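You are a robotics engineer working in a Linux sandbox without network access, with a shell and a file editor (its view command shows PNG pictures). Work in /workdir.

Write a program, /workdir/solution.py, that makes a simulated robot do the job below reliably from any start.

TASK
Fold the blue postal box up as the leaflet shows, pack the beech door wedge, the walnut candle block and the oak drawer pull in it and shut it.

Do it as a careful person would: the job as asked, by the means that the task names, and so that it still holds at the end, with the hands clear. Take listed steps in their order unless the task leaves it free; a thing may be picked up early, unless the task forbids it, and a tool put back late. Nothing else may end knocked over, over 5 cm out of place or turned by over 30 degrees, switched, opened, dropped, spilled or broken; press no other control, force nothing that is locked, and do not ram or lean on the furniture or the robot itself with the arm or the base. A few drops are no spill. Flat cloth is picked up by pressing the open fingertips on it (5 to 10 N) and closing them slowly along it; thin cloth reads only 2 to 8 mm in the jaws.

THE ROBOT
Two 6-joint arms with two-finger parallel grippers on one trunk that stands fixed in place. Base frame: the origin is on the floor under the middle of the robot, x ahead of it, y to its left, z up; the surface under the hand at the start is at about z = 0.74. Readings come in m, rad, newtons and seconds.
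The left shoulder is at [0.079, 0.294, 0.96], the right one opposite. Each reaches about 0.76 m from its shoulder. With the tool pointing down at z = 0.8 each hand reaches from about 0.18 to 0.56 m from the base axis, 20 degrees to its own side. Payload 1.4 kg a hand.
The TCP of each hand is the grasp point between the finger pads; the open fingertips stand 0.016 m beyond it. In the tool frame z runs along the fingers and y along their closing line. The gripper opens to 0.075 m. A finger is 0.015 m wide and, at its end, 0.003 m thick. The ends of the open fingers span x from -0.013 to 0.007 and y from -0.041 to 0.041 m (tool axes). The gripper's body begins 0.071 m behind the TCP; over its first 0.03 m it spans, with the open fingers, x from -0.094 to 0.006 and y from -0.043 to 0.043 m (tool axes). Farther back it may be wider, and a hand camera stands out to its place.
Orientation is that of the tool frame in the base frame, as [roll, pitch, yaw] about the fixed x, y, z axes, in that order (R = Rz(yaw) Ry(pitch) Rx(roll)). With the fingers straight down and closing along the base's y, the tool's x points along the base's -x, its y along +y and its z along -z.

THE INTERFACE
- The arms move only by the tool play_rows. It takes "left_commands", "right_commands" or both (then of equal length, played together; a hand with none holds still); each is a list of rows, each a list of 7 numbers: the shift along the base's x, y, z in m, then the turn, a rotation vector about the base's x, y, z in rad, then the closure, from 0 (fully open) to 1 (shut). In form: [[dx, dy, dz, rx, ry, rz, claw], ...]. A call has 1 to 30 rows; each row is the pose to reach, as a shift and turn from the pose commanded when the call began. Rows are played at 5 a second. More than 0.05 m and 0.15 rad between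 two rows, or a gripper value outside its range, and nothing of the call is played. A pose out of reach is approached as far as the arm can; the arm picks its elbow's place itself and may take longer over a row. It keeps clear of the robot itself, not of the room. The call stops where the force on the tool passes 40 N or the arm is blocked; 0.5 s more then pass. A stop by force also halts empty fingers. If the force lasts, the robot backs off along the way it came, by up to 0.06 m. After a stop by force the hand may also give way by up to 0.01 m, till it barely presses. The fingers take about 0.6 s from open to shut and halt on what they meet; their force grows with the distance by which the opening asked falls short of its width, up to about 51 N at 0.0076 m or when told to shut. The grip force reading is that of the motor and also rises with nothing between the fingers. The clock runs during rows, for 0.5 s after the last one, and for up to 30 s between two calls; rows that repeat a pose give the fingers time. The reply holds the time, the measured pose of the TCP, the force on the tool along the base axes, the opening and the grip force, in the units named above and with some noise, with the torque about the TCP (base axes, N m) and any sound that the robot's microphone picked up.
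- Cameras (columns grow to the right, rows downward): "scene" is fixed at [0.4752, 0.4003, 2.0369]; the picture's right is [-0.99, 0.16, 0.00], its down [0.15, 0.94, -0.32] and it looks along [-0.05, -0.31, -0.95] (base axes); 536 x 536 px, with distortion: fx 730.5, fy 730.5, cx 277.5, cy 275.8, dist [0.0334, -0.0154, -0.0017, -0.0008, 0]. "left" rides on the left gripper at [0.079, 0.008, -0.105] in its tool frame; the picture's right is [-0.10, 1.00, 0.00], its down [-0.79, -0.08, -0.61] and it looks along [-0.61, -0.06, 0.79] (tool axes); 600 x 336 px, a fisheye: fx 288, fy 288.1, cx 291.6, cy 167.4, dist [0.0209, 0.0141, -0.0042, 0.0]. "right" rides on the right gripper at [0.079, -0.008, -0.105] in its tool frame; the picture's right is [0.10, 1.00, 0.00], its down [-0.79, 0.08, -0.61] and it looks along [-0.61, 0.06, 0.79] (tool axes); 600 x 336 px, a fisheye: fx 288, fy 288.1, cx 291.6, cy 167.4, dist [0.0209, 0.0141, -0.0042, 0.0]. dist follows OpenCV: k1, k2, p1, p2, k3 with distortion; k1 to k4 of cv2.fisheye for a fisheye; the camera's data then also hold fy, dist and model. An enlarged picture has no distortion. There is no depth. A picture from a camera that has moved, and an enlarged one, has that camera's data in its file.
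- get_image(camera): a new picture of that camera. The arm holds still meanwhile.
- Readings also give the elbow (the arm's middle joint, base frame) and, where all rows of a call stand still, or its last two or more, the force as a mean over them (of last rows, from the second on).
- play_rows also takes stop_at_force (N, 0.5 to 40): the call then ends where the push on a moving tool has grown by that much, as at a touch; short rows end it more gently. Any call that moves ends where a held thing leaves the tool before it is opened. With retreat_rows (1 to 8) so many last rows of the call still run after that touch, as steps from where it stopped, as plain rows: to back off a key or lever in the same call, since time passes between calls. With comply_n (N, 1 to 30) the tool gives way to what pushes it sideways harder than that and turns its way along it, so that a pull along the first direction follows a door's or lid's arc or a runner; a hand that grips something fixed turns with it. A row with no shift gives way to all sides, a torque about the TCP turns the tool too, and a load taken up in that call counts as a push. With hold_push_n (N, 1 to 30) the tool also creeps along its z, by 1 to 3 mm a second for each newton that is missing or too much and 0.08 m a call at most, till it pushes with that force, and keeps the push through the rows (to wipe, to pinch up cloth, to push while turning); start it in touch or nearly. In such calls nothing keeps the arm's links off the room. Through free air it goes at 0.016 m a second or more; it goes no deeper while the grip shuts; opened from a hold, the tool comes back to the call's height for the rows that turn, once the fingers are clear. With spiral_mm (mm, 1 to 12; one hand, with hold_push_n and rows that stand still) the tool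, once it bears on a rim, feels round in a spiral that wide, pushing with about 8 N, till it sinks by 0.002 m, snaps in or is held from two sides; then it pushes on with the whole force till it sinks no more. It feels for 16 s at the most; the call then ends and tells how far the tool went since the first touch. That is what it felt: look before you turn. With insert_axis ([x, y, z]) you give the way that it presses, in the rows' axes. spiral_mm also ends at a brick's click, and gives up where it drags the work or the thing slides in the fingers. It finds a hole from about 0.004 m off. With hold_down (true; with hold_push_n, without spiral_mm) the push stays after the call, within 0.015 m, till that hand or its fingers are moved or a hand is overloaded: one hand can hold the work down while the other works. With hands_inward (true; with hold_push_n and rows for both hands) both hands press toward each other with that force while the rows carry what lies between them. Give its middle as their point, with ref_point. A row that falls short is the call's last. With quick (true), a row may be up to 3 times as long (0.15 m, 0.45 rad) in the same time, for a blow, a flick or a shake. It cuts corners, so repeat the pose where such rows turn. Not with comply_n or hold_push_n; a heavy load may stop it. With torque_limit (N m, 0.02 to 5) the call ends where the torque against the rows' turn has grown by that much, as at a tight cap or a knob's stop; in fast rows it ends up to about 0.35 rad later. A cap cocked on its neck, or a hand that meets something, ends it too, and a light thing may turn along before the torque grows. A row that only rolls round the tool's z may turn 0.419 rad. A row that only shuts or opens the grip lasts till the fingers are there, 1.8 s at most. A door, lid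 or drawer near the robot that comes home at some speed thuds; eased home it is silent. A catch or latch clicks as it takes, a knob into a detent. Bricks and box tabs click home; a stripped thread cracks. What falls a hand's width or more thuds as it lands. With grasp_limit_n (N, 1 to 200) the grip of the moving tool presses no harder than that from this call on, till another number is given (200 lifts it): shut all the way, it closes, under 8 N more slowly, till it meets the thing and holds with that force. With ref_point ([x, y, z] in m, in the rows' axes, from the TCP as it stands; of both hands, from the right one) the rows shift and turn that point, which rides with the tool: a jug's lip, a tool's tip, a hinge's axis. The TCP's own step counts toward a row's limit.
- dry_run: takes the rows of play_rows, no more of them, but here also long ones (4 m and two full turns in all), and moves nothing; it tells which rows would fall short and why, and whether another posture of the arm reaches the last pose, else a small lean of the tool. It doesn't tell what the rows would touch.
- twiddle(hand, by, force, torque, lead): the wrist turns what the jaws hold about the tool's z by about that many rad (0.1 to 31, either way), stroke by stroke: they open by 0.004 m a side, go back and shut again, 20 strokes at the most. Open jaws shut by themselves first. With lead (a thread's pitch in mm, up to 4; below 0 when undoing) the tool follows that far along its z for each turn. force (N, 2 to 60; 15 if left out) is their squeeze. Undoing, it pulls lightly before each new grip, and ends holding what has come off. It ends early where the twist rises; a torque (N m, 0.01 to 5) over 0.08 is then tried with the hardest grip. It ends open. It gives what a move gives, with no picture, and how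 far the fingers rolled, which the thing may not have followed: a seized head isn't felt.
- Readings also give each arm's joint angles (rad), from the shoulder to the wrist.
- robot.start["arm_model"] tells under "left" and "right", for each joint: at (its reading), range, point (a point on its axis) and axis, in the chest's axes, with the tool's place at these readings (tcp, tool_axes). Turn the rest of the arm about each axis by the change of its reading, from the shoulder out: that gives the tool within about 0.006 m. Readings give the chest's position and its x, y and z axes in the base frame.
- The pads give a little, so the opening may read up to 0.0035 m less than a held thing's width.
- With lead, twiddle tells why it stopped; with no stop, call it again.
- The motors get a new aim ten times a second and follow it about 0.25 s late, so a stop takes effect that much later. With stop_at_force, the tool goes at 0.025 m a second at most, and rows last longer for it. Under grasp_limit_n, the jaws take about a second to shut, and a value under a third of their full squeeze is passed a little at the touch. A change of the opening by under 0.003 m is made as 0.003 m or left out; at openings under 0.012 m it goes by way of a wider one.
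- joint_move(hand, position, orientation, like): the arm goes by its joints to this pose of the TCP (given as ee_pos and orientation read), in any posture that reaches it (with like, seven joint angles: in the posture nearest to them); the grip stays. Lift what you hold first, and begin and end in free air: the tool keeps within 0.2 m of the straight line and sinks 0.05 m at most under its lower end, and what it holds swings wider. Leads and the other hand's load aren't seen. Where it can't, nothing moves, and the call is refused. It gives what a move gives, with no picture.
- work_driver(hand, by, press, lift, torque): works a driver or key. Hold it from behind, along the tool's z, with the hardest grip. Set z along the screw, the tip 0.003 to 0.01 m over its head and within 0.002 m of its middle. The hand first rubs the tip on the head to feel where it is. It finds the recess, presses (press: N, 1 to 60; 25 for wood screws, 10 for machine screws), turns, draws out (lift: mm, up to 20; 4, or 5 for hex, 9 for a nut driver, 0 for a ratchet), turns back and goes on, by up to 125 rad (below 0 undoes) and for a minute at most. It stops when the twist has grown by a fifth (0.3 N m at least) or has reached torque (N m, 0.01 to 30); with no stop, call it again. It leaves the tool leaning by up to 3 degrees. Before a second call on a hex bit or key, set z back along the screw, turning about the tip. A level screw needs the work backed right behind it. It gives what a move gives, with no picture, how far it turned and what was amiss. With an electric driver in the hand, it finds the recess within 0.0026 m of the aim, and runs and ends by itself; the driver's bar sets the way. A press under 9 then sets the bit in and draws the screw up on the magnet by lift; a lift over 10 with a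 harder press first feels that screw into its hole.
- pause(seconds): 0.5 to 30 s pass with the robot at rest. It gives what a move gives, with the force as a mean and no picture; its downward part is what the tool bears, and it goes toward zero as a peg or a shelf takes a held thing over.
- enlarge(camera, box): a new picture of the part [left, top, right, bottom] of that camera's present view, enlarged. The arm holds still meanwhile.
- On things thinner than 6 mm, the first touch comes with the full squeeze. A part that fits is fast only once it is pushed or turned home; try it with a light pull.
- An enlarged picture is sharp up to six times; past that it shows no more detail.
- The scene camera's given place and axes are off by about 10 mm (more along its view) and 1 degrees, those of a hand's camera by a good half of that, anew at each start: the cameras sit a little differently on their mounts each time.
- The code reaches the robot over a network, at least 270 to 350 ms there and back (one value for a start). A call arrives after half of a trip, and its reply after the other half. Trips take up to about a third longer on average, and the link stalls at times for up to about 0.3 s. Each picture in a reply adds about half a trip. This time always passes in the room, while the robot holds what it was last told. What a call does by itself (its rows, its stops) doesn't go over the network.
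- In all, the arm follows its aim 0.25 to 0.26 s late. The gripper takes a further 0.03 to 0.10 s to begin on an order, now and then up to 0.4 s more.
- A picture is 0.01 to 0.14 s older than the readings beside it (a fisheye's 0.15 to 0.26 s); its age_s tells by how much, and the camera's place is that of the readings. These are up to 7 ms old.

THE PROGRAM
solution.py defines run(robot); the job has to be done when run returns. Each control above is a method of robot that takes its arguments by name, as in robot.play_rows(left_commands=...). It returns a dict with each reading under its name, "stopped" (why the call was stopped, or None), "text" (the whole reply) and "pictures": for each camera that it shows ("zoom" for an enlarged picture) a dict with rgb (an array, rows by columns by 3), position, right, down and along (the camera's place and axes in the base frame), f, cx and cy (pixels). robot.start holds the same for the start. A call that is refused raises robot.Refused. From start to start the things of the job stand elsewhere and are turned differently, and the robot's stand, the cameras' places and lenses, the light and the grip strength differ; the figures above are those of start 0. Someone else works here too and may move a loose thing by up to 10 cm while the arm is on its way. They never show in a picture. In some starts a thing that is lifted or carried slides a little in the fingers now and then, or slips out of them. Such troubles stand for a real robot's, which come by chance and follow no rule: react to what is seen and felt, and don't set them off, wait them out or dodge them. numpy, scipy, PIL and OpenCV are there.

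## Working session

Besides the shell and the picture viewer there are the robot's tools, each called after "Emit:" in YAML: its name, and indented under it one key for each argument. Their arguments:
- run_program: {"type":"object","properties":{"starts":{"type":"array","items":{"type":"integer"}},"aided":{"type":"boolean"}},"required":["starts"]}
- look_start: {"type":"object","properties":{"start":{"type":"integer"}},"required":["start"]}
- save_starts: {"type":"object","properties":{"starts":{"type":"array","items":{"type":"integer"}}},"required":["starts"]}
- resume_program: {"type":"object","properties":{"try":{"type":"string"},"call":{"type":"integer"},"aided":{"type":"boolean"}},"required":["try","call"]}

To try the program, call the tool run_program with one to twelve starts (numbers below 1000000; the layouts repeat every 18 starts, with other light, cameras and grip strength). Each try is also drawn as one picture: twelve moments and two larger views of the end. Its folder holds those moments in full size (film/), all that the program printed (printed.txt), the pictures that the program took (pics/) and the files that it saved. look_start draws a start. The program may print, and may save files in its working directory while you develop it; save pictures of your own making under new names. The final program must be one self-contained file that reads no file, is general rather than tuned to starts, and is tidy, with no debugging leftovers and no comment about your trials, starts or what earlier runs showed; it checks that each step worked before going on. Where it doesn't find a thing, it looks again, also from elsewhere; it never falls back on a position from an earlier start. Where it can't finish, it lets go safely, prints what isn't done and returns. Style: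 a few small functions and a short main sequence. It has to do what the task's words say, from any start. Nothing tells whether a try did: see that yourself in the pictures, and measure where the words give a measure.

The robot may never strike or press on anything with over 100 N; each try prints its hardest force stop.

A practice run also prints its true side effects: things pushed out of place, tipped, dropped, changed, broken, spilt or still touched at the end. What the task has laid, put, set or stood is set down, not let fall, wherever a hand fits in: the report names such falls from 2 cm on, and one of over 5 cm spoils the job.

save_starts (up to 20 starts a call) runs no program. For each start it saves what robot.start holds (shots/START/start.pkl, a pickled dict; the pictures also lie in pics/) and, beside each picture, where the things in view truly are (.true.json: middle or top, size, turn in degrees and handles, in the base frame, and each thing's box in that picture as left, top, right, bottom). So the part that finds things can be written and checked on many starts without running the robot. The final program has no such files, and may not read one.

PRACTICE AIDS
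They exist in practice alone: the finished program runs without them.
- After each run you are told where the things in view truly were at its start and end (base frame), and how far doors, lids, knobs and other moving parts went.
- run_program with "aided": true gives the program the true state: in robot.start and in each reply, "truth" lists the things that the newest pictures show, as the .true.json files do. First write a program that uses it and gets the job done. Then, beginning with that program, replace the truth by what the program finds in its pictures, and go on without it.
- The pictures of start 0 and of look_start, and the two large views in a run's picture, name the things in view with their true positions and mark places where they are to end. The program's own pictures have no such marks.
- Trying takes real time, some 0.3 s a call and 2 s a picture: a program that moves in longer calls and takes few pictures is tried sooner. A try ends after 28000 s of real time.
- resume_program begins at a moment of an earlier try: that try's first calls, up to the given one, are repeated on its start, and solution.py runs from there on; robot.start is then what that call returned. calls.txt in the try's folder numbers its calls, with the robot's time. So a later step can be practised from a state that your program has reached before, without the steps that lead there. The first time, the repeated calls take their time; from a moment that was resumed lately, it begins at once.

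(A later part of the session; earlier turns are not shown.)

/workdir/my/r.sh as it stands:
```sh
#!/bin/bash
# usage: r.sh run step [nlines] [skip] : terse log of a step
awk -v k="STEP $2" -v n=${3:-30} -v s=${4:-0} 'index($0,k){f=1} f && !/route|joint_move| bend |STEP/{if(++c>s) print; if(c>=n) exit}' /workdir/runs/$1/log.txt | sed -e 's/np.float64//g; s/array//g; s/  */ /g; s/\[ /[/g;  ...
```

```bash
cd /workdir; for d in runs/076_start*; do echo "$(basename $d | cut -c10-) $(grep 'CHECKPOINT 2 ' $d/log.txt | sed -E 's/.*real [0-9]+ //; s/box=.*//; s/front=.*//' | cut -c1-120)"; done; for s in 21 22 30; do echo == $s; my/r.sh 076_start$s 4 34 0 150; done
```

```text
19 side+=82 backE+=90 frontE+=89 side-=81 backE-=92 frontE-=91 
21 side+=82? backE+=89 frontE+=93 side-=79 backE-=85 frontE-=92 
22 side+=76 backE+=92 frontE+=88 side-=82? backE-=92 frontE-=90 
23 side+=81 backE+=90 frontE+=86 side-=81 backE-=90 frontE-=92 
25 side+=81 backE+=88 frontE+=90 side-=81? backE-=92 frontE-=86 
26 side+=80 backE+=91 frontE+=92 side-=82 backE-=92 frontE-=91 
27 flap=1? side+=81 backE+=88 frontE+=90 side-=82? backE-=93 frontE-=88 
28 side+=80 backE+=91 frontE+=86 side-=82 backE-=84 frontE-=89 
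30 side+=81 backE+=89 frontE+=92 side-=82? backE-=92 frontE-=91 
33 side+=83 backE+=92 frontE+=89 side-=81 backE-=92 frontE-=90 
36 side+=82 backE+=91 frontE+=91 side-=79? backE-=93 frontE-=92 
38 side+=83? backE+=86 frontE+=87 side-=82 backE-=85 frontE-=85 
== 21
[243] plan ['front'] 0.019 left p[0. -114. 112.] cam -0 lean 0 to -180
[246] LOOK 0.50 0.1s moved 1 err -0.2 0.2 0.2 front:-11 rim:+15 | 
[248] at [-4 -41 43] off [-4 5 3] F [7 -12 1] w75 front=89 rim=31 inner=-1 back=4 side-=81 box=(399, -30, -178.0, 4)
[250] at [0 -93 118] off [0 3 1] F [-1 2 -2] w75 front=47 rim=33 inner=0 back=0 box=(399, -30, -178)
[253] LOOK 0.35 0.5s moved 1 err 0.9 -0.0 0.3 rim:+23 | 
[254] at [2 -155 82] off [2 -1 0] F [1 0 4] w51 rim=36
[254] BEND 55 21 place [48. 80.] offset [0. 0.]
[255] at [1 -133 85] off [1 2 0] F [7 -5 0] w51 front=55 rim=43 inner=1
[255] BEND 55 49 place [26. 83.] offset [1. -0.]
[256] at [-1 -86 72] off [-1 4 -4] F [7 -7 2] w51 front=83 rim=59 inner=4
[256] BEND 78 77 place [-21. 71.] offset [2. 2.]
[257] at [-2 -75 62] off [-2 1 -1] F [3 -5 4] w51 front=90 rim=68 inner=9 side+=84 fE+=102 side-=83 fE-=103
[257] BEND 84 91 place [-32. 60.] offset [2. 1.]
[258] at [-1 -74 55] off [-1 -1 2] F [-1 0 9] w51 front=91 rim=74 inner=12 side+=86 fE+=105 side-=86 fE-=106
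[258] BEND 86 100 place [-33. 53.] offset [1. -0.]
[259] at [-1 -74 49] off [-1 -1 4] F [-2 0 10] w51 rim=83 side+=89 side-=89 fE-=105
[259] BEND 86 109 place [-33. 47.] offset [0. -2.]
[260] at [-1 -74 47] off [-1 -1 10] F [-3 0 12] w51 inner=14 side+=90 side-=90
[260] BEND 86 112 place [-33. 46.] offset [-0. -6.]
[261] at [-1 -70 45] off [-1 -3 14] F [2 -3 12] w39 front=88 rim=91 side+=92 fE+=100 side-=92 fE-=100
[261] BEND 86 116 place [-31. 43.] offset [-1. -10.]
[262] at [-1 -68 43] off [-1 0 24] F [-4 2 18] w36 inner=17
[262] BEND 86 119 place [-31. 41.] offset [-0. -17.]
[263] at [0 -68 40] off [0 2 30] F [1 2 19] w33 rim=89 inner=22 fE+=99 fE-=99
[263] BEND 86 124 place [-30. 39.] offset [1. -24.]
[264] at [1 -72 0] off [1 1 -1] F [-1 3 6] w30 front=90 rim=97 inner=61 side+=90 fE+=91 side-=90 fE-=91
[264] BEND 86 166 place [-25. -1.] offset [1. -11.]
[265] at [0 -69 4] off [0 1 -9] F [-2 0 0] w30 front=89 rim=96 inner=58 fE+=90 fE-=90 box=(399, -30, -178.0, 1)
[268] at [0 -78 13] off [0 0 -6] F [-2 4 -10] w9 front=90 rim=68.2 inner=111.8 back=3 side+=88 side-=88 box=(398, -30, -178.0, 3)
[270] at [1 -78 2] off [1 0 -6] F [1 2 7] w8 rim=70.8 inner=109.4 back=0 box=(398, -30, -178)
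[272] LIMIT 6 w8.5 
[274] LIMIT 4 w8.5 
[276] LIMIT 2.500 w8.5 
[278] LIMIT 1 w8.5 
== 22
[281] plan ['front'] 0.019 left p[0. -126. 112.] cam -0 lean 0 to -180
[284] look 0.63 0.1s moved 1 err -0.6 0.5 -0.2 | 
[286] at [-7 -43 41] off [-7 3 2] F [6 -10 2] w75 front=86 rim=34 back=4 fE+=89 fE-=92 box=(401, 19, -176.0, 4)
[288] at [-1 -97 118] off [-1 -1 1] F [0 1 -4] w74 front=45 back=0 fE+=90 box=(401, 19, -176)
[290] look 0.50 0.3s moved 1 err -1.2 -0.4 -0.2 | inner=0
[291] at [1 -173 79] off [1 0 0] F [1 1 3] w52 
[291] BEND 55 2 place [66. 77.] offset [0. 0.]
[292] at [0 -148 86] off [0 2 2] F [7 -5 0] w52 front=49 rim=37 inner=1
[292] BEND 55 30 place [41. 84.] offset [1. -1.]
[293] at [-2 -119 85] off [-2 3 1] F [7 -5 0] w52 front=62 rim=45 inner=3
[293] BEND 62 56 place [11. 83.] offset [2. -1.]
[294] at [-1 -83 68] off [-1 1 -2] F [7 -6 5] w52 front=84 rim=61 inner=6 fE+=99
[294] BEND 80 82 place [-24. 66.] offset [2. 1.]
[295] at [-1 -76 59] off [-1 -1 1] F [5 -5 7] w52 front=89 rim=67 inner=10 side+=80 fE+=110 side-=84 fE-=99
[295] BEND 84 94 place [-31. 57.] offset [1. -0.]
[296] at [-1 -73 53] off [-1 -1 4] F [1 -1 9] w52 front=91 rim=69 inner=15 side+=84 fE+=115 side-=85 fE-=102
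[296] BEND 86 102 place [-34. 52.] offset [0. -2.]
[297] at [-1 -73 47] off [-1 -1 6] F [-1 1 11] w52 rim=79 side+=90 fE+=116 side-=88
[297] BEND 86 112 place [-35. 46.] offset [-0. -4.]
[298] at [-1 -70 45] off [-1 -2 11] F [5 -5 12] w39 front=88 rim=86 inner=14 side+=92 fE+=114 side-=90 fE-=99
[298] BEND 86 116 place [-31. 43.] offset [-1. -8.]
[299] at [-2 -69 43] off [-2 0 22] F [-2 3 21] w36 inner=15 fE+=113 fE-=98
[299] BEND 86 118 place [-31. 42.] offset [-0. -15.]
[300] at [-2 -68 42] off [-2 2 29] F [-2 2 22] w36 fE+=112
[300] BEND 86 121 place [-31. 41.] offset [1. -22.]
[301] at [-1 -68 40] off [-1 4 35] F [0 2 25] w34 
[301] BEND 86 124 place [-30. 39.] offset [3. -28.]
[302] at [0 -68 38] off [0 6 41] F [-1 2 28] w34 inner=16
[302] BEND 86 126 place [-31. 37.] offset [5. -28.]
[303] at [-1 -69 40] off [-1 8 44] F [-1 3 22] w33 fE+=111
[303] BEND 86 124 place [-29. 39.] offset [8. -28.]
[304] at [-2 -69 41] off [-2 10 44] F [-2 3 21] w32 
[304] BEND 86 123 place [-29. 40.] offset [9. -28.]
[305] at [-1 -70 40] off [-1 11 43] F [0 3 21] w33 fE+=110
== 30
[245] plan ['front'] 0.015 left p[-0. -112. 114.] cam -0 lean 30 to -0
[248] look 0.52 0.1s moved 1 err -0.2 1.6 0.1 | 
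[250] at [-1 -43 46] off [-1 3 4] F [4 -17 0] w75 front=91 rim=30 inner=-1 fE+=94 fE-=95
[252] at [1 -94 120] off [1 2 1] F [1 1 -3] w75 front=48 rim=36 inner=0 fE+=93 fE-=91
[254] look 0.56 0.3s moved 1 err -0.8 0.4 0.1 | 
[255] at [1 -167 84] off [1 -1 -1] F [0 1 2] w52 
[255] BEND 55 10 place [59. 80.] offset [0. 0.]
[256] at [-1 -135 90] off [-1 7 3] F [3 -9 0] w52 front=56 rim=40 inner=1
[256] BEND 55 46 place [28. 86.] offset [4. -2.]
[257] at [-1 -87 79] off [-1 10 -1] F [2 -10 2] w52 front=80 rim=60 inner=4
[257] BEND 77 76 place [-21. 75.] offset [8. -1.]
[258] at [0 -74 64] off [0 8 -1] F [2 -8 4] w49 front=84 rim=74 inner=9 side+=83 fE+=101 side-=83 fE-=99
[258] BEND 84 92 place [-32. 60.] offset [7. -0.]
[259] at [-1 -70 58] off [-1 9 5] F [3 -8 7] w49 front=89 rim=76 inner=11 side+=85 fE+=109 side-=86 fE-=106
[259] BEND 86 100 place [-36. 54.] offset [8. -3.]
[260] at [-1 -71 49] off [-1 9 4] F [-2 5 10] w49 front=88 rim=90 inner=12 side+=92 fE+=107 side-=91 fE-=104
[260] BEND 86 112 place [-35. 46.] offset [8. -4.]
[261] at [-2 -68 49] off [-2 7 13] F [2 -4 8] w39 front=86 rim=91 fE+=104 fE-=100
[261] BEND 86 113 place [-33. 45.] offset [8. -9.]
[262] at [-3 -68 48] off [-3 7 17] F [0 2 14] w39 inner=13
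[262] BEND 86 115 place [-33. 44.] offset [8. -13.]
[263] at [-3 -68 48] off [-3 9 28] F [2 0 17] w38 rim=90 inner=15 fE+=103
[263] BEND 86 115 place [-32. 44.] offset [9. -21.]
[264] at [-3 -69 47] off [-3 10 36] F [2 1 20] w38 
[264] BEND 86 116 place [-32. 43.] offset [10. -28.]
[265] at [-2 -68 46] off [-2 12 42] F [4 -1 23] w37 rim=89 inner=17 fE+=102
[265] BEND 86 118 place [-32. 42.] offset [12. -28.]
[266] at [-2 -68 46] off [-2 13 43] F [4 4 14] w36 rim=88 inner=19
[266] BEND 86 118 place [-31. 42.] offset [13. -28.]
[267] at [-2 -68 46] off [-2 15 43] F [3 6 14] w36 
[267] BEND 86 118 place [-31. 42.] offset [15. -28.]
[268] at [-2 -68 46] off [-2 17 43] F [4 6 13] w36 fE+=101 side-=92
[268] BEND 86 118 place [-31. 42.] offset [16. -28.]
[269] at [-2 -68 46] off [-2 18 43] F [4 5 14] w36 
```

```bash
cd /workdir; for d in runs/076_start* runs/070_start*; do echo "$(basename $d) $(grep -B3 'LIMIT 6' $d/log.txt | grep ' at ' | sed -E 's/.* at \[ *[-0-9]+ +[-0-9]+ +([-0-9]+)\] off \[ *[-0-9]+ +[-0-9]+ +([-0-9]+)\].*F \[ *[-0-9]+ +[-0-9]+ +([-0-9]+)\].*/z\1 off\2 F\3;/' | tr '\n' ' ') $(grep 'LIMIT' $d/log.txt | sed -E 's/.* w([0-9.]+)( rim=([0-9.]+))?.*/\1(\3)/' | tr '\n' ' ')" | cut -c1-220; done; my/r.sh 076_start21 4 62 34 170
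```

```text
076_start19 z1 off-13 F-1; z13 off-6 F-10; z2 off-6 F8;  9.4(76.4) 9.4(77.0) 9.4(77.1) 9.4(77.2) 
076_start21 z4 off-9 F0; z13 off-6 F-10; z2 off-6 F7; z13 off-2 F9; z31 off10 F0; z24 off14 F18; z10 off-5 F5; z33 off12 F-3; z3 off-7 F8; z9 off-6 F5; z34 off13 F-3; z3 off-7 F8; z6 off-7 F3; z21 off1 F-8; z5 off-4 F8; 
076_start22  
076_start23 z10 off-3 F3; z17 off-3 F-9; z10 off2 F10;  9.2(74.9) 9.2(79.2) 9.2(80.2) 9.2() 
076_start25 z4 off-12 F0; z13 off-9 F-10; z5 off-7 F7;  9.3(73.6) 9.3(75.1) 9.3(75.6) 9.3(75.9) 
076_start26 z18 off1 F11; z42 off20 F0; z39 off28 F24; z17 off1 F2; z24 off1 F-8; z16 off4 F10;  3.2() 3.2() 4.0() 17.9() 9.3(77.4) 9.3(78.4) 9.3(79.2) 9.4(79.3) 
076_start27 z7 off-8 F2; z15 off-6 F-8; z7 off-3 F8;  9.4(77.1) 9.4(78.3) 9.4(79.3) 9.4(80.2) 
076_start28 z6 off-11 F-5; z15 off-7 F-8; z4 off-8 F7;  9.2(76.0) 9.2(76.9) 9.2(77.2) 9.2(77.4) 
076_start30  
076_start33 z12 off-1 F5; z18 off-2 F-7; z12 off4 F11;  9.3(77.4) 9.3(78.4) 9.3(79.2) 9.3(79.8) 
076_start36 z14 off0 F7; z18 off-1 F-8; z11 off3 F10;  9.4(80.0) 9.4(80.2) 9.2() 9.4() 
076_start38 z8 off-5 F1; z15 off-4 F-9; z7 off-2 F7;  9.1(74.5) 9.3(76.3) 9.3(77.6) 9.3(78.8) 
070_start19  
070_start20 z15 off0 F5; z20 off-1 F-8; z13 off3 F12; z7 off-8 F5; z30 off9 F-4; z3 off-7 F8; z7 off-8 F3; z32 off11 F-4; z3 off-7 F7; z5 off-11 F6; z20 off-3 F-8; z5 off-6 F7; z4 off-9 F4; z19 off-1 F-7; z4 off-5 F6;  8
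070_start24 z11 off-4 F3; z18 off-3 F-8; z11 off1 F11;  9.2(76.6) 9.4(79.8) 9.4(80.2) 9.4() 
070_start27 z19 off4 F6; z20 off-1 F-8; z17 off6 F11; z7 off-8 F6; z41 off20 F-3; z3 off-7 F9; [379 827s] TEXT ['stopped in row 1 (left hand): the force on the tool passed its limit at 40 N (the readings are from after t
070_start28 z16 off0 F5; z21 off-2 F-8; z12 off1 F11; z6 off-9 F4; z16 off-5 F-8; z3 off-7 F8; z12 off-4 F6; z22 off-1 F-7; z9 off-2 F8; z6 off-10 F5; z23 off0 F-7; z4 off-7 F7; z6 off-10 F4; z24 off1 F-7; z3 off-8 F8;  
070_start29 z8 off0 F6; z11 off-3 F-9; z5 off2 F9;  9.2(74.5) 9.3(77.2) 9.3(78.6) 9.3(79.4) 
070_start30 z13 off2 F5; z11 off-6 F-10; z5 off-2 F8; z16 off0 F5; z13 off-10 F-10; z6 off-6 F7; z6 off-10 F6; z19 off-3 F-8; z5 off-6 F8; z6 off-10 F6; z20 off-2 F-7; z6 off-6 F8; z9 off-8 F6; z25 off2 F-8; z9 off-3 F8;
070_start31 z23 off2 F-7; z12 off2 F10;  9.2(80.2) 9.2() 9.2() 9.2(80.3) 
070_start32 z22 off-1 F-9; z17 off6 F11;  9.3(80.4) 9.3() 9.3() 9.3() 
070_start34 z10 off-5 F2; z18 off-4 F-8; z8 off-2 F12;  9.5(78.8) 9.5(79.8) 9.5(80.2) 9.5() 
070_start35 z17 off2 F4; z23 off2 F-7; z14 off4 F11;  9.4(75.3) 9.4(75.8) 9.4(76.1) 9.4(76.3) 
070_start40 z12 off-2 F3; z18 off-2 F-8; z10 off2 F10;  9.2(75.7) 9.2(77.3) 9.2(78.5) 9.6(80.2) 
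[280] at [-7 -90 92] off [-7 -8 1] F [0 -1 -3] w70 rim=69.7 inner=108.5
[283] look 0.39 3.0s moved 2 err 2.2 0.6 0.1 rim:+11 inner:-10 | inner=108.1
[284] at [-3 -77 68] off [-3 -1 1] F [-1 -1 -3] w2 rim=70.1 inner=107.2
[285] at [42 -78 69] off [-3 -2 2] F [0 -1 -4] w2 rim=70.2 inner=106.7
[286] at [-50 -78 69] off [-5 -2 2] F [-3 3 -2] w2 inner=106.3
[287] at [-2 -76 69] off [-2 0 1] F [0 -2 -3] w2 inner=105.9
[290] look 0.53 0.1s moved 3 err 0.4 -0.3 0.3 rim:+11 | rim=70.1
[290] PRINT the inner wall's tabs don't click home
[296] look 0.83 1.3s moved 1 err 0.3 -1.4 0.0 | 
[296] plan ['front'] 0.010 left p[0. -85. 113.] cam -0 lean 15 to -0
[300] LOOK 0.36 0.2s moved 1 err 1.4 -2.6 0.2 front:-14 rim:-69 inner:-106 fE-:+4 | 
[302] at [-4 -40 44] off [-4 6 3] F [5 -11 1] w75 rim=56 inner=64 fE+=91 fE-=91 box=(398, -29, -178)
[304] at [0 -95 119] off [0 1 1] F [0 1 -3] w74 front=52 rim=50 inner=60 side+=82 fE+=87 fE-=87
[307] LOOK 0.36 0.4s moved 4 err -0.3 1.1 0.2 front:+12 rim:-49 inner:-59 fE-:+8 | 
[308] at [1 -171 87] off [1 -1 0] F [-1 1 3] w52 
[308] BEND 55 7 place [64. 84.] offset [0. 0.]
[309] at [-2 -138 88] off [-2 7 1] F [4 -5 0] w52 
[309] BEND 55 42 place [31. 85.] offset [4. -1.]
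[310] at [2 -92 78] off [2 10 -4] F [5 -6 -1] w52 
[310] BEND 75 72 place [-16. 75.] offset [7. 1.]
[311] at [9 -85 55] off [9 -1 -13] F [5 -5 1] w52 
[311] BEND 85 96 place [-23. 52.] offset [4. 7.]
[312] at [9 -93 43] off [9 -18 -14] F [5 -6 1] w52 front=44 rim=51
[312] BEND 86 140 place [-14. 38.] offset [-7. 11.]
[313] at [9 -105 30] off [9 -40 -5] F [2 -8 4] w29 front=18 rim=65 inner=65
[313] BEND 86 180 place [10. 25.] offset [-18. 9.]
[314] at [11 -106 13] off [11 -37 -2] F [2 -1 9] w29 front=0 rim=73 inner=76
[317] at [8 -127 31] off [8 -49 10] F [1 -4 0] w2 rim=46 inner=56 bE-=84 box=(398, -30, -178)
```

```bash
cd /workdir; sed -n 1,75p src/h_plan.py; cat src/g_shape.py; my/r.sh 076_start38 8 40 0 170
```

```text
# ---------------------------------------------------------------- planning

Stroke = namedtuple("Stroke", "poses widths pushes speed")      # of the fingertips, in the box's frame
# The other hand may press at one of a work's holds, if it also reaches the later poses that go with that one.
Work = namedtuple("Work", "strokes holds press cost how later", defaults=(None,))
Task = namedtuple("Task", "works moving states enough", defaults=((), 0.006))   # states: angles that moving panels pass
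Plan = namedtuple("Plan", "room arm work hold")                 # hold: the other hand's pose in the box's frame
AMPLE = 0.02                                                    # more room than this is no better
HOLD, HOVER = 15.0, 0.06                                        # the holding hand's push, and its height before
HOLD_TURNS = np.array([(yaw, toward, lean) for yaw in rad(np.arange(0, 360, 24)) for lean in rad([12, 30, 45])
                       for toward in rad(np.arange(0, 360, 30 if lean > 0.3 else 90))])


def stroke(frame, R, points, widths, pushes=(0, 0, 0), speed=0.08, side=np.zeros(3)):
    """The pad of the finger on that side (with none, the middle) goes through points of a frame."""
    points = np.atleast_2d(points)
    widths = np.broadcast_to(widths, len(points))
    aside = R[..., 1] * np.sign(R[..., 1] @ side)[..., None] * widths[:, None] / 2
    return Stroke(frame @ pose(R, points - aside), widths, wrench(pushes, frame[:3, :3]) + np.zeros((len(points), 6)), speed)


def chain(*strokes):
    return Stroke(*(np.concatenate([s[k] for s in strokes]) for k in range(3)), strokes[0].speed)


def arc(radius, angles, along=0.0):
    """Points round a crease, in its frame."""
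    angles = np.atleast_1d(angles)
    return np.c_[radius * np.cos(angles), along + 0 * angles, radius * np.sin(angles)]


def corner_drop(R):
    """How far the fingertips' lowest corner lies under their middle."""
    return 0.006 * np.abs(R[..., 2, 0])


def elbow_room(arm, T, width, push, things, panels):
    """The balls of an arm at some poses and at its aims for them, and the room that it has, in m or tens of rad."""
    q, margin = arm.solve(T)
    aim = q + arm.strain(q, push)
    balls, aimed = arm_balls(arm, q, width), arm_balls(arm, aim, width)
    margin = np.minimum.reduce([margin, arm.margin(aim), 2.25 - q[..., 2]])
    card = np.minimum(gaps(balls, panels), over_table(balls))[..., TIPS:].min(-1)
    give = np.linalg.norm(aimed[0][..., 0, :] - balls[0][..., 0, :], axis=-1)
    room = np.minimum.reduce([(margin - 0.03) / 10, card + 0.004, gaps(balls, things).min(-1) - 0.008,
                              gaps(aimed, [CHEST]).min(-1) - 0.008, (0.135 - give) / 2])
    return q, np.stack([balls[0], aimed[0]]), balls[1], room


def presses(points):
    """All the poses in which shut fingers may press on some points."""
    R = leaning(*HOLD_TURNS.T)
    return pose(R, np.array(points)[:, None] + corner_drop(R)[:, None] * Z).reshape(-1, 4, 4)


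def best_hold(arm, box, work, things, table, panels, swept):
    """The best of a work's holds, clear of the balls that the other arm sweeps."""
    down, press = box.T @ work.holds, work.press
    cost = 0.006 * (1 + down[:, 2, 2]) + np.linspace(0, 0.002, len(down))
    able = (arm.solve(down)[1] > 0.1) & (inside(table, down[:, :3, 3]) > 0.005)
    if work.later is not None:
        able &= (arm.solve(box.T @ work.later)[1] > 0.04).all(-1)
    best = -1, None
    if not able.any():
        return best
    down, cost = down[able], cost[able]
    _, middles, radii, room = elbow_room(arm, np.stack([down, backed(down, HOVER)]), 0, [[box.T[:3, :3] @ press], [0 * Z]], things, panels)
    room = np.minimum(room.min(0), AMPLE) - cost
    for batch in np.array_split(np.argsort(-room), len(room) // 40 + 1):
        if room[batch[0]] <= best[0] + 0.001:
            break
        apart = np.minimum(ball_gap((middles[:, 0, batch], radii), swept).min(0),
                           ball_gap((middles[0, 1, batch], radii), [part[:len(radii)] for part in swept]))


# ---------------------------------------------------------------- clearances

def beads(a, b, r0, r1, n):
    return np.linspace([*a, r0], [*b, r1], n) / 1e3


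# Balls (x, y, z, radius) in the fingertips' frame that fill one finger and the rest of a hand.
FINGER = np.vstack([beads((3.5, 1, -2), (2, 4, -28), 2, 4.5, 3), beads((-3.5, 1, -2), (-22, 4, -28), 2, 4.5, 3),
                    beads((0, 7, -42), (-29, 7, -42), 7.5, 7, 2), beads((-4, 10, -57), (-46, 10, -57), 11, 10, 3),
                    beads((-5, 12, -74), (-85, 12, -76), 12, 11, 4)])
HAND = np.vstack([beads((-7, y, -95), (-79, y, -95), 17, 17, 4) for y in (-28, 0, 28)]
                 + [beads((-44, 0, -124), (-44, 0, -194), 31, 31, 3), beads((-82, 0, -117), (-82, 0, -117), 18, 18, 1),
                    beads((5, 0, -133), (55, 0, -133), 12, 12, 3), beads((85, 0, -130), (85, 0, -130), 21, 21, 1)])
EXTREMES = [3, 11, 14, 19]       # the balls of a hand that stand out farthest
TIPS = 12                        # so many of an arm's balls, the first ones, are meant to touch things
CHEST = (np.eye(4), np.array([-0.16, -0.46, 0.79]), np.array([0.169, 0.46, 0.848]))
COLUMN = (np.eye(4), np.array([-0.09, -0.08, 0]), np.array([0.09, 0.08, 0.8]))


def hand_balls(width, T, load=Arm.load):
    """Middles and radii of the balls that fill a hand with its fingertips at T."""
    sides = np.tile([1, -1], len(FINGER))[:, None]
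    hand = np.vstack([np.repeat(FINGER, 2, 0) * np.c_[sides ** 2, sides, sides ** 2, sides ** 2], HAND, load])
    spread = np.multiply.outer(width, np.vstack([sides * Y / 2, np.zeros((len(hand) - len(sides), 3))]))
    return apply(T, hand[:, :3] + spread), hand[:, 3]


def arm_balls(arm, q, width):
    """Middles and radii of the balls that fill an arm, but for its shoulder."""
    q = q + arm.error[0]
    shoulder, elbow, fore, wrist = np.moveaxis(arm.skeleton(q)[0][..., None, :], -3, 0)
    across = heading(arm.sign * q[..., :1] + np.pi / 2)
    up, out = np.cross(unit(fore - elbow), across), np.cross(unit(wrist - fore), across)
    s = np.linspace(0, 1, 6)[:, None]
    links = np.concatenate([shoulder + (elbow - shoulder) * s[3:], elbow + (fore - elbow) * s + 0.058 * (1 - s) * up,
                            (fore + wrist) / 2, wrist + 0.052 * out], -2)
    hand, radii = hand_balls(width, arm.read(q), arm.load)
    middles = np.concatenate([hand, links], -2)
    radii = np.r_[radii, np.array([35, 40, 45, 42, 38, 35, 33, 33, 36, 34, 37]) / 1e3]
    return np.float32(apply(arm.footing(arm.error), middles)), np.float32(radii)


def gaps(balls, blocks):
    """How far each ball stays from the nearest of some blocks (pose, low corner, high corner)."""
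    middles, radii = balls
    nearest = np.ones(middles.shape[:-1])
    for T, low, high in blocks:
        beyond = np.abs((middles - apply(T, (low + high) / 2)) @ T[:3, :3]) - (high - low) / 2
        nearest = np.minimum(nearest, np.sqrt((np.maximum(beyond, 0) ** 2).sum(-1)))
    return nearest - radii


def ball_gap(a, b):
    """How far two sets of balls stay apart."""
    square = (a[0] ** 2).sum(-1)[..., :, None] + (b[0] ** 2).sum(-1)[..., None, :] - 2 * a[0] @ np.swapaxes(b[0], -1, -2)
    return ((np.sqrt(np.abs(square)) - b[1]).min(-1) - a[1]).min(-1)


def over_table(balls):
    return balls[0][..., 2] - balls[1] - TABLE
[476] item err beech [0. -1. -0.] [(0.754, 0)]
[476] refit beech [0. 0. 0.] [0.8]
[476] carry beech -0.058 right -1 [-24. 2. 11.] [0.64 0.13 -0.75]
[476] draw beech [-0.141 -0.141 0. ] -0.016 [0.76 0.16 -0.63] press 0
[476] draw beech [-0.071 -0.071 0. ] -0.011 [0.76 0.16 -0.63] press 0
[476] draw beech [-0.141 0.141 0. ] 0.015 [0.5 0.5 -0.71] press 5
[479] item err beech [-0. -1. -0.] [(0.754, 0)]
[479] refit beech [-0.75 0.75 0. ] [0.44 0.69]
[484] item beech [0.31 0.07 0.02]
[485] item err beech [0. -1. 0.] [(0.754, 0)]
[485] spot beech [0.724 -0.022 -0.157] 0.813
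[486] item err beech [-158. 115. -1.] [(0.754, 0)]
[486] refit beech [0.001 0.749 0. ] [0.04]
[489] look 0.72 0.1s moved 96 err 0.6 -0.6 -0.6 | back=35? lid=-1 bE-=85? box=(387, 16, -163)
[491] item err beech [-429. 45. -144.] [(0.754, 0)]
[491] in box beech 0.170
[491] item beech [0.3 0.08 0.02]
[492] item err beech [0. -1. 0.] [(0.754, 0)]
[492] spot beech [0.724 -0.022 -0.157] 0.818
[492] carry beech -0.060 right -1 [-7. 2. 11.] [0.64 0.13 -0.75]
[492] draw beech [-0.173 0.1 0. ] 0.001 [0.75 0.18 -0.63] press 0
[495] item err beech [-1. -2. 0.] [(0.754, 0)]
[495] refit beech [-0.75 -0.75 0. ] [0.41 0.48]
[502] item beech [0.32 0.03 0.01]
[503] item err beech [1. -1. -1.] [(0.754, 0)]
[503] spot beech [0.551 0.083 0.105] 0.853
[504] item err beech [1. -1. -1.] [(0.754, 0)]
[504] refit beech [0. 0. 0.] [0.85]
[504] carry beech 0.009 left -1 [-11. -0. 6.] [0.34 -0. -0.94]
[507] item err beech [3. -2. -1.] [(0.754, 0)]
[507] refit beech [2.25 0. 0. ] [0.63 0. ]
[510] held 31.300
[514] look 0.46 0.1s moved 197 err 1.3 -0.3 -0.3 | box=(239, 28, -131)
[518] TEXT ["left hand out of reach, approached as far as the arm can: row 1 (row 1: the arm would meet the robot's body; short by 0.004 m and 0.017 rad)"]
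[520] TEXT ['heard: thud']
[523] item err beech [80. -16. 101.] [(0.017, 0)]
[523] refit beech [-0.002 -7.503 5.969] [0.16 0.01]
[527] PRINT the box isn't to be seen
[530] PRINT the box isn't to be seen
[533] PRINT the box isn't to be seen
```

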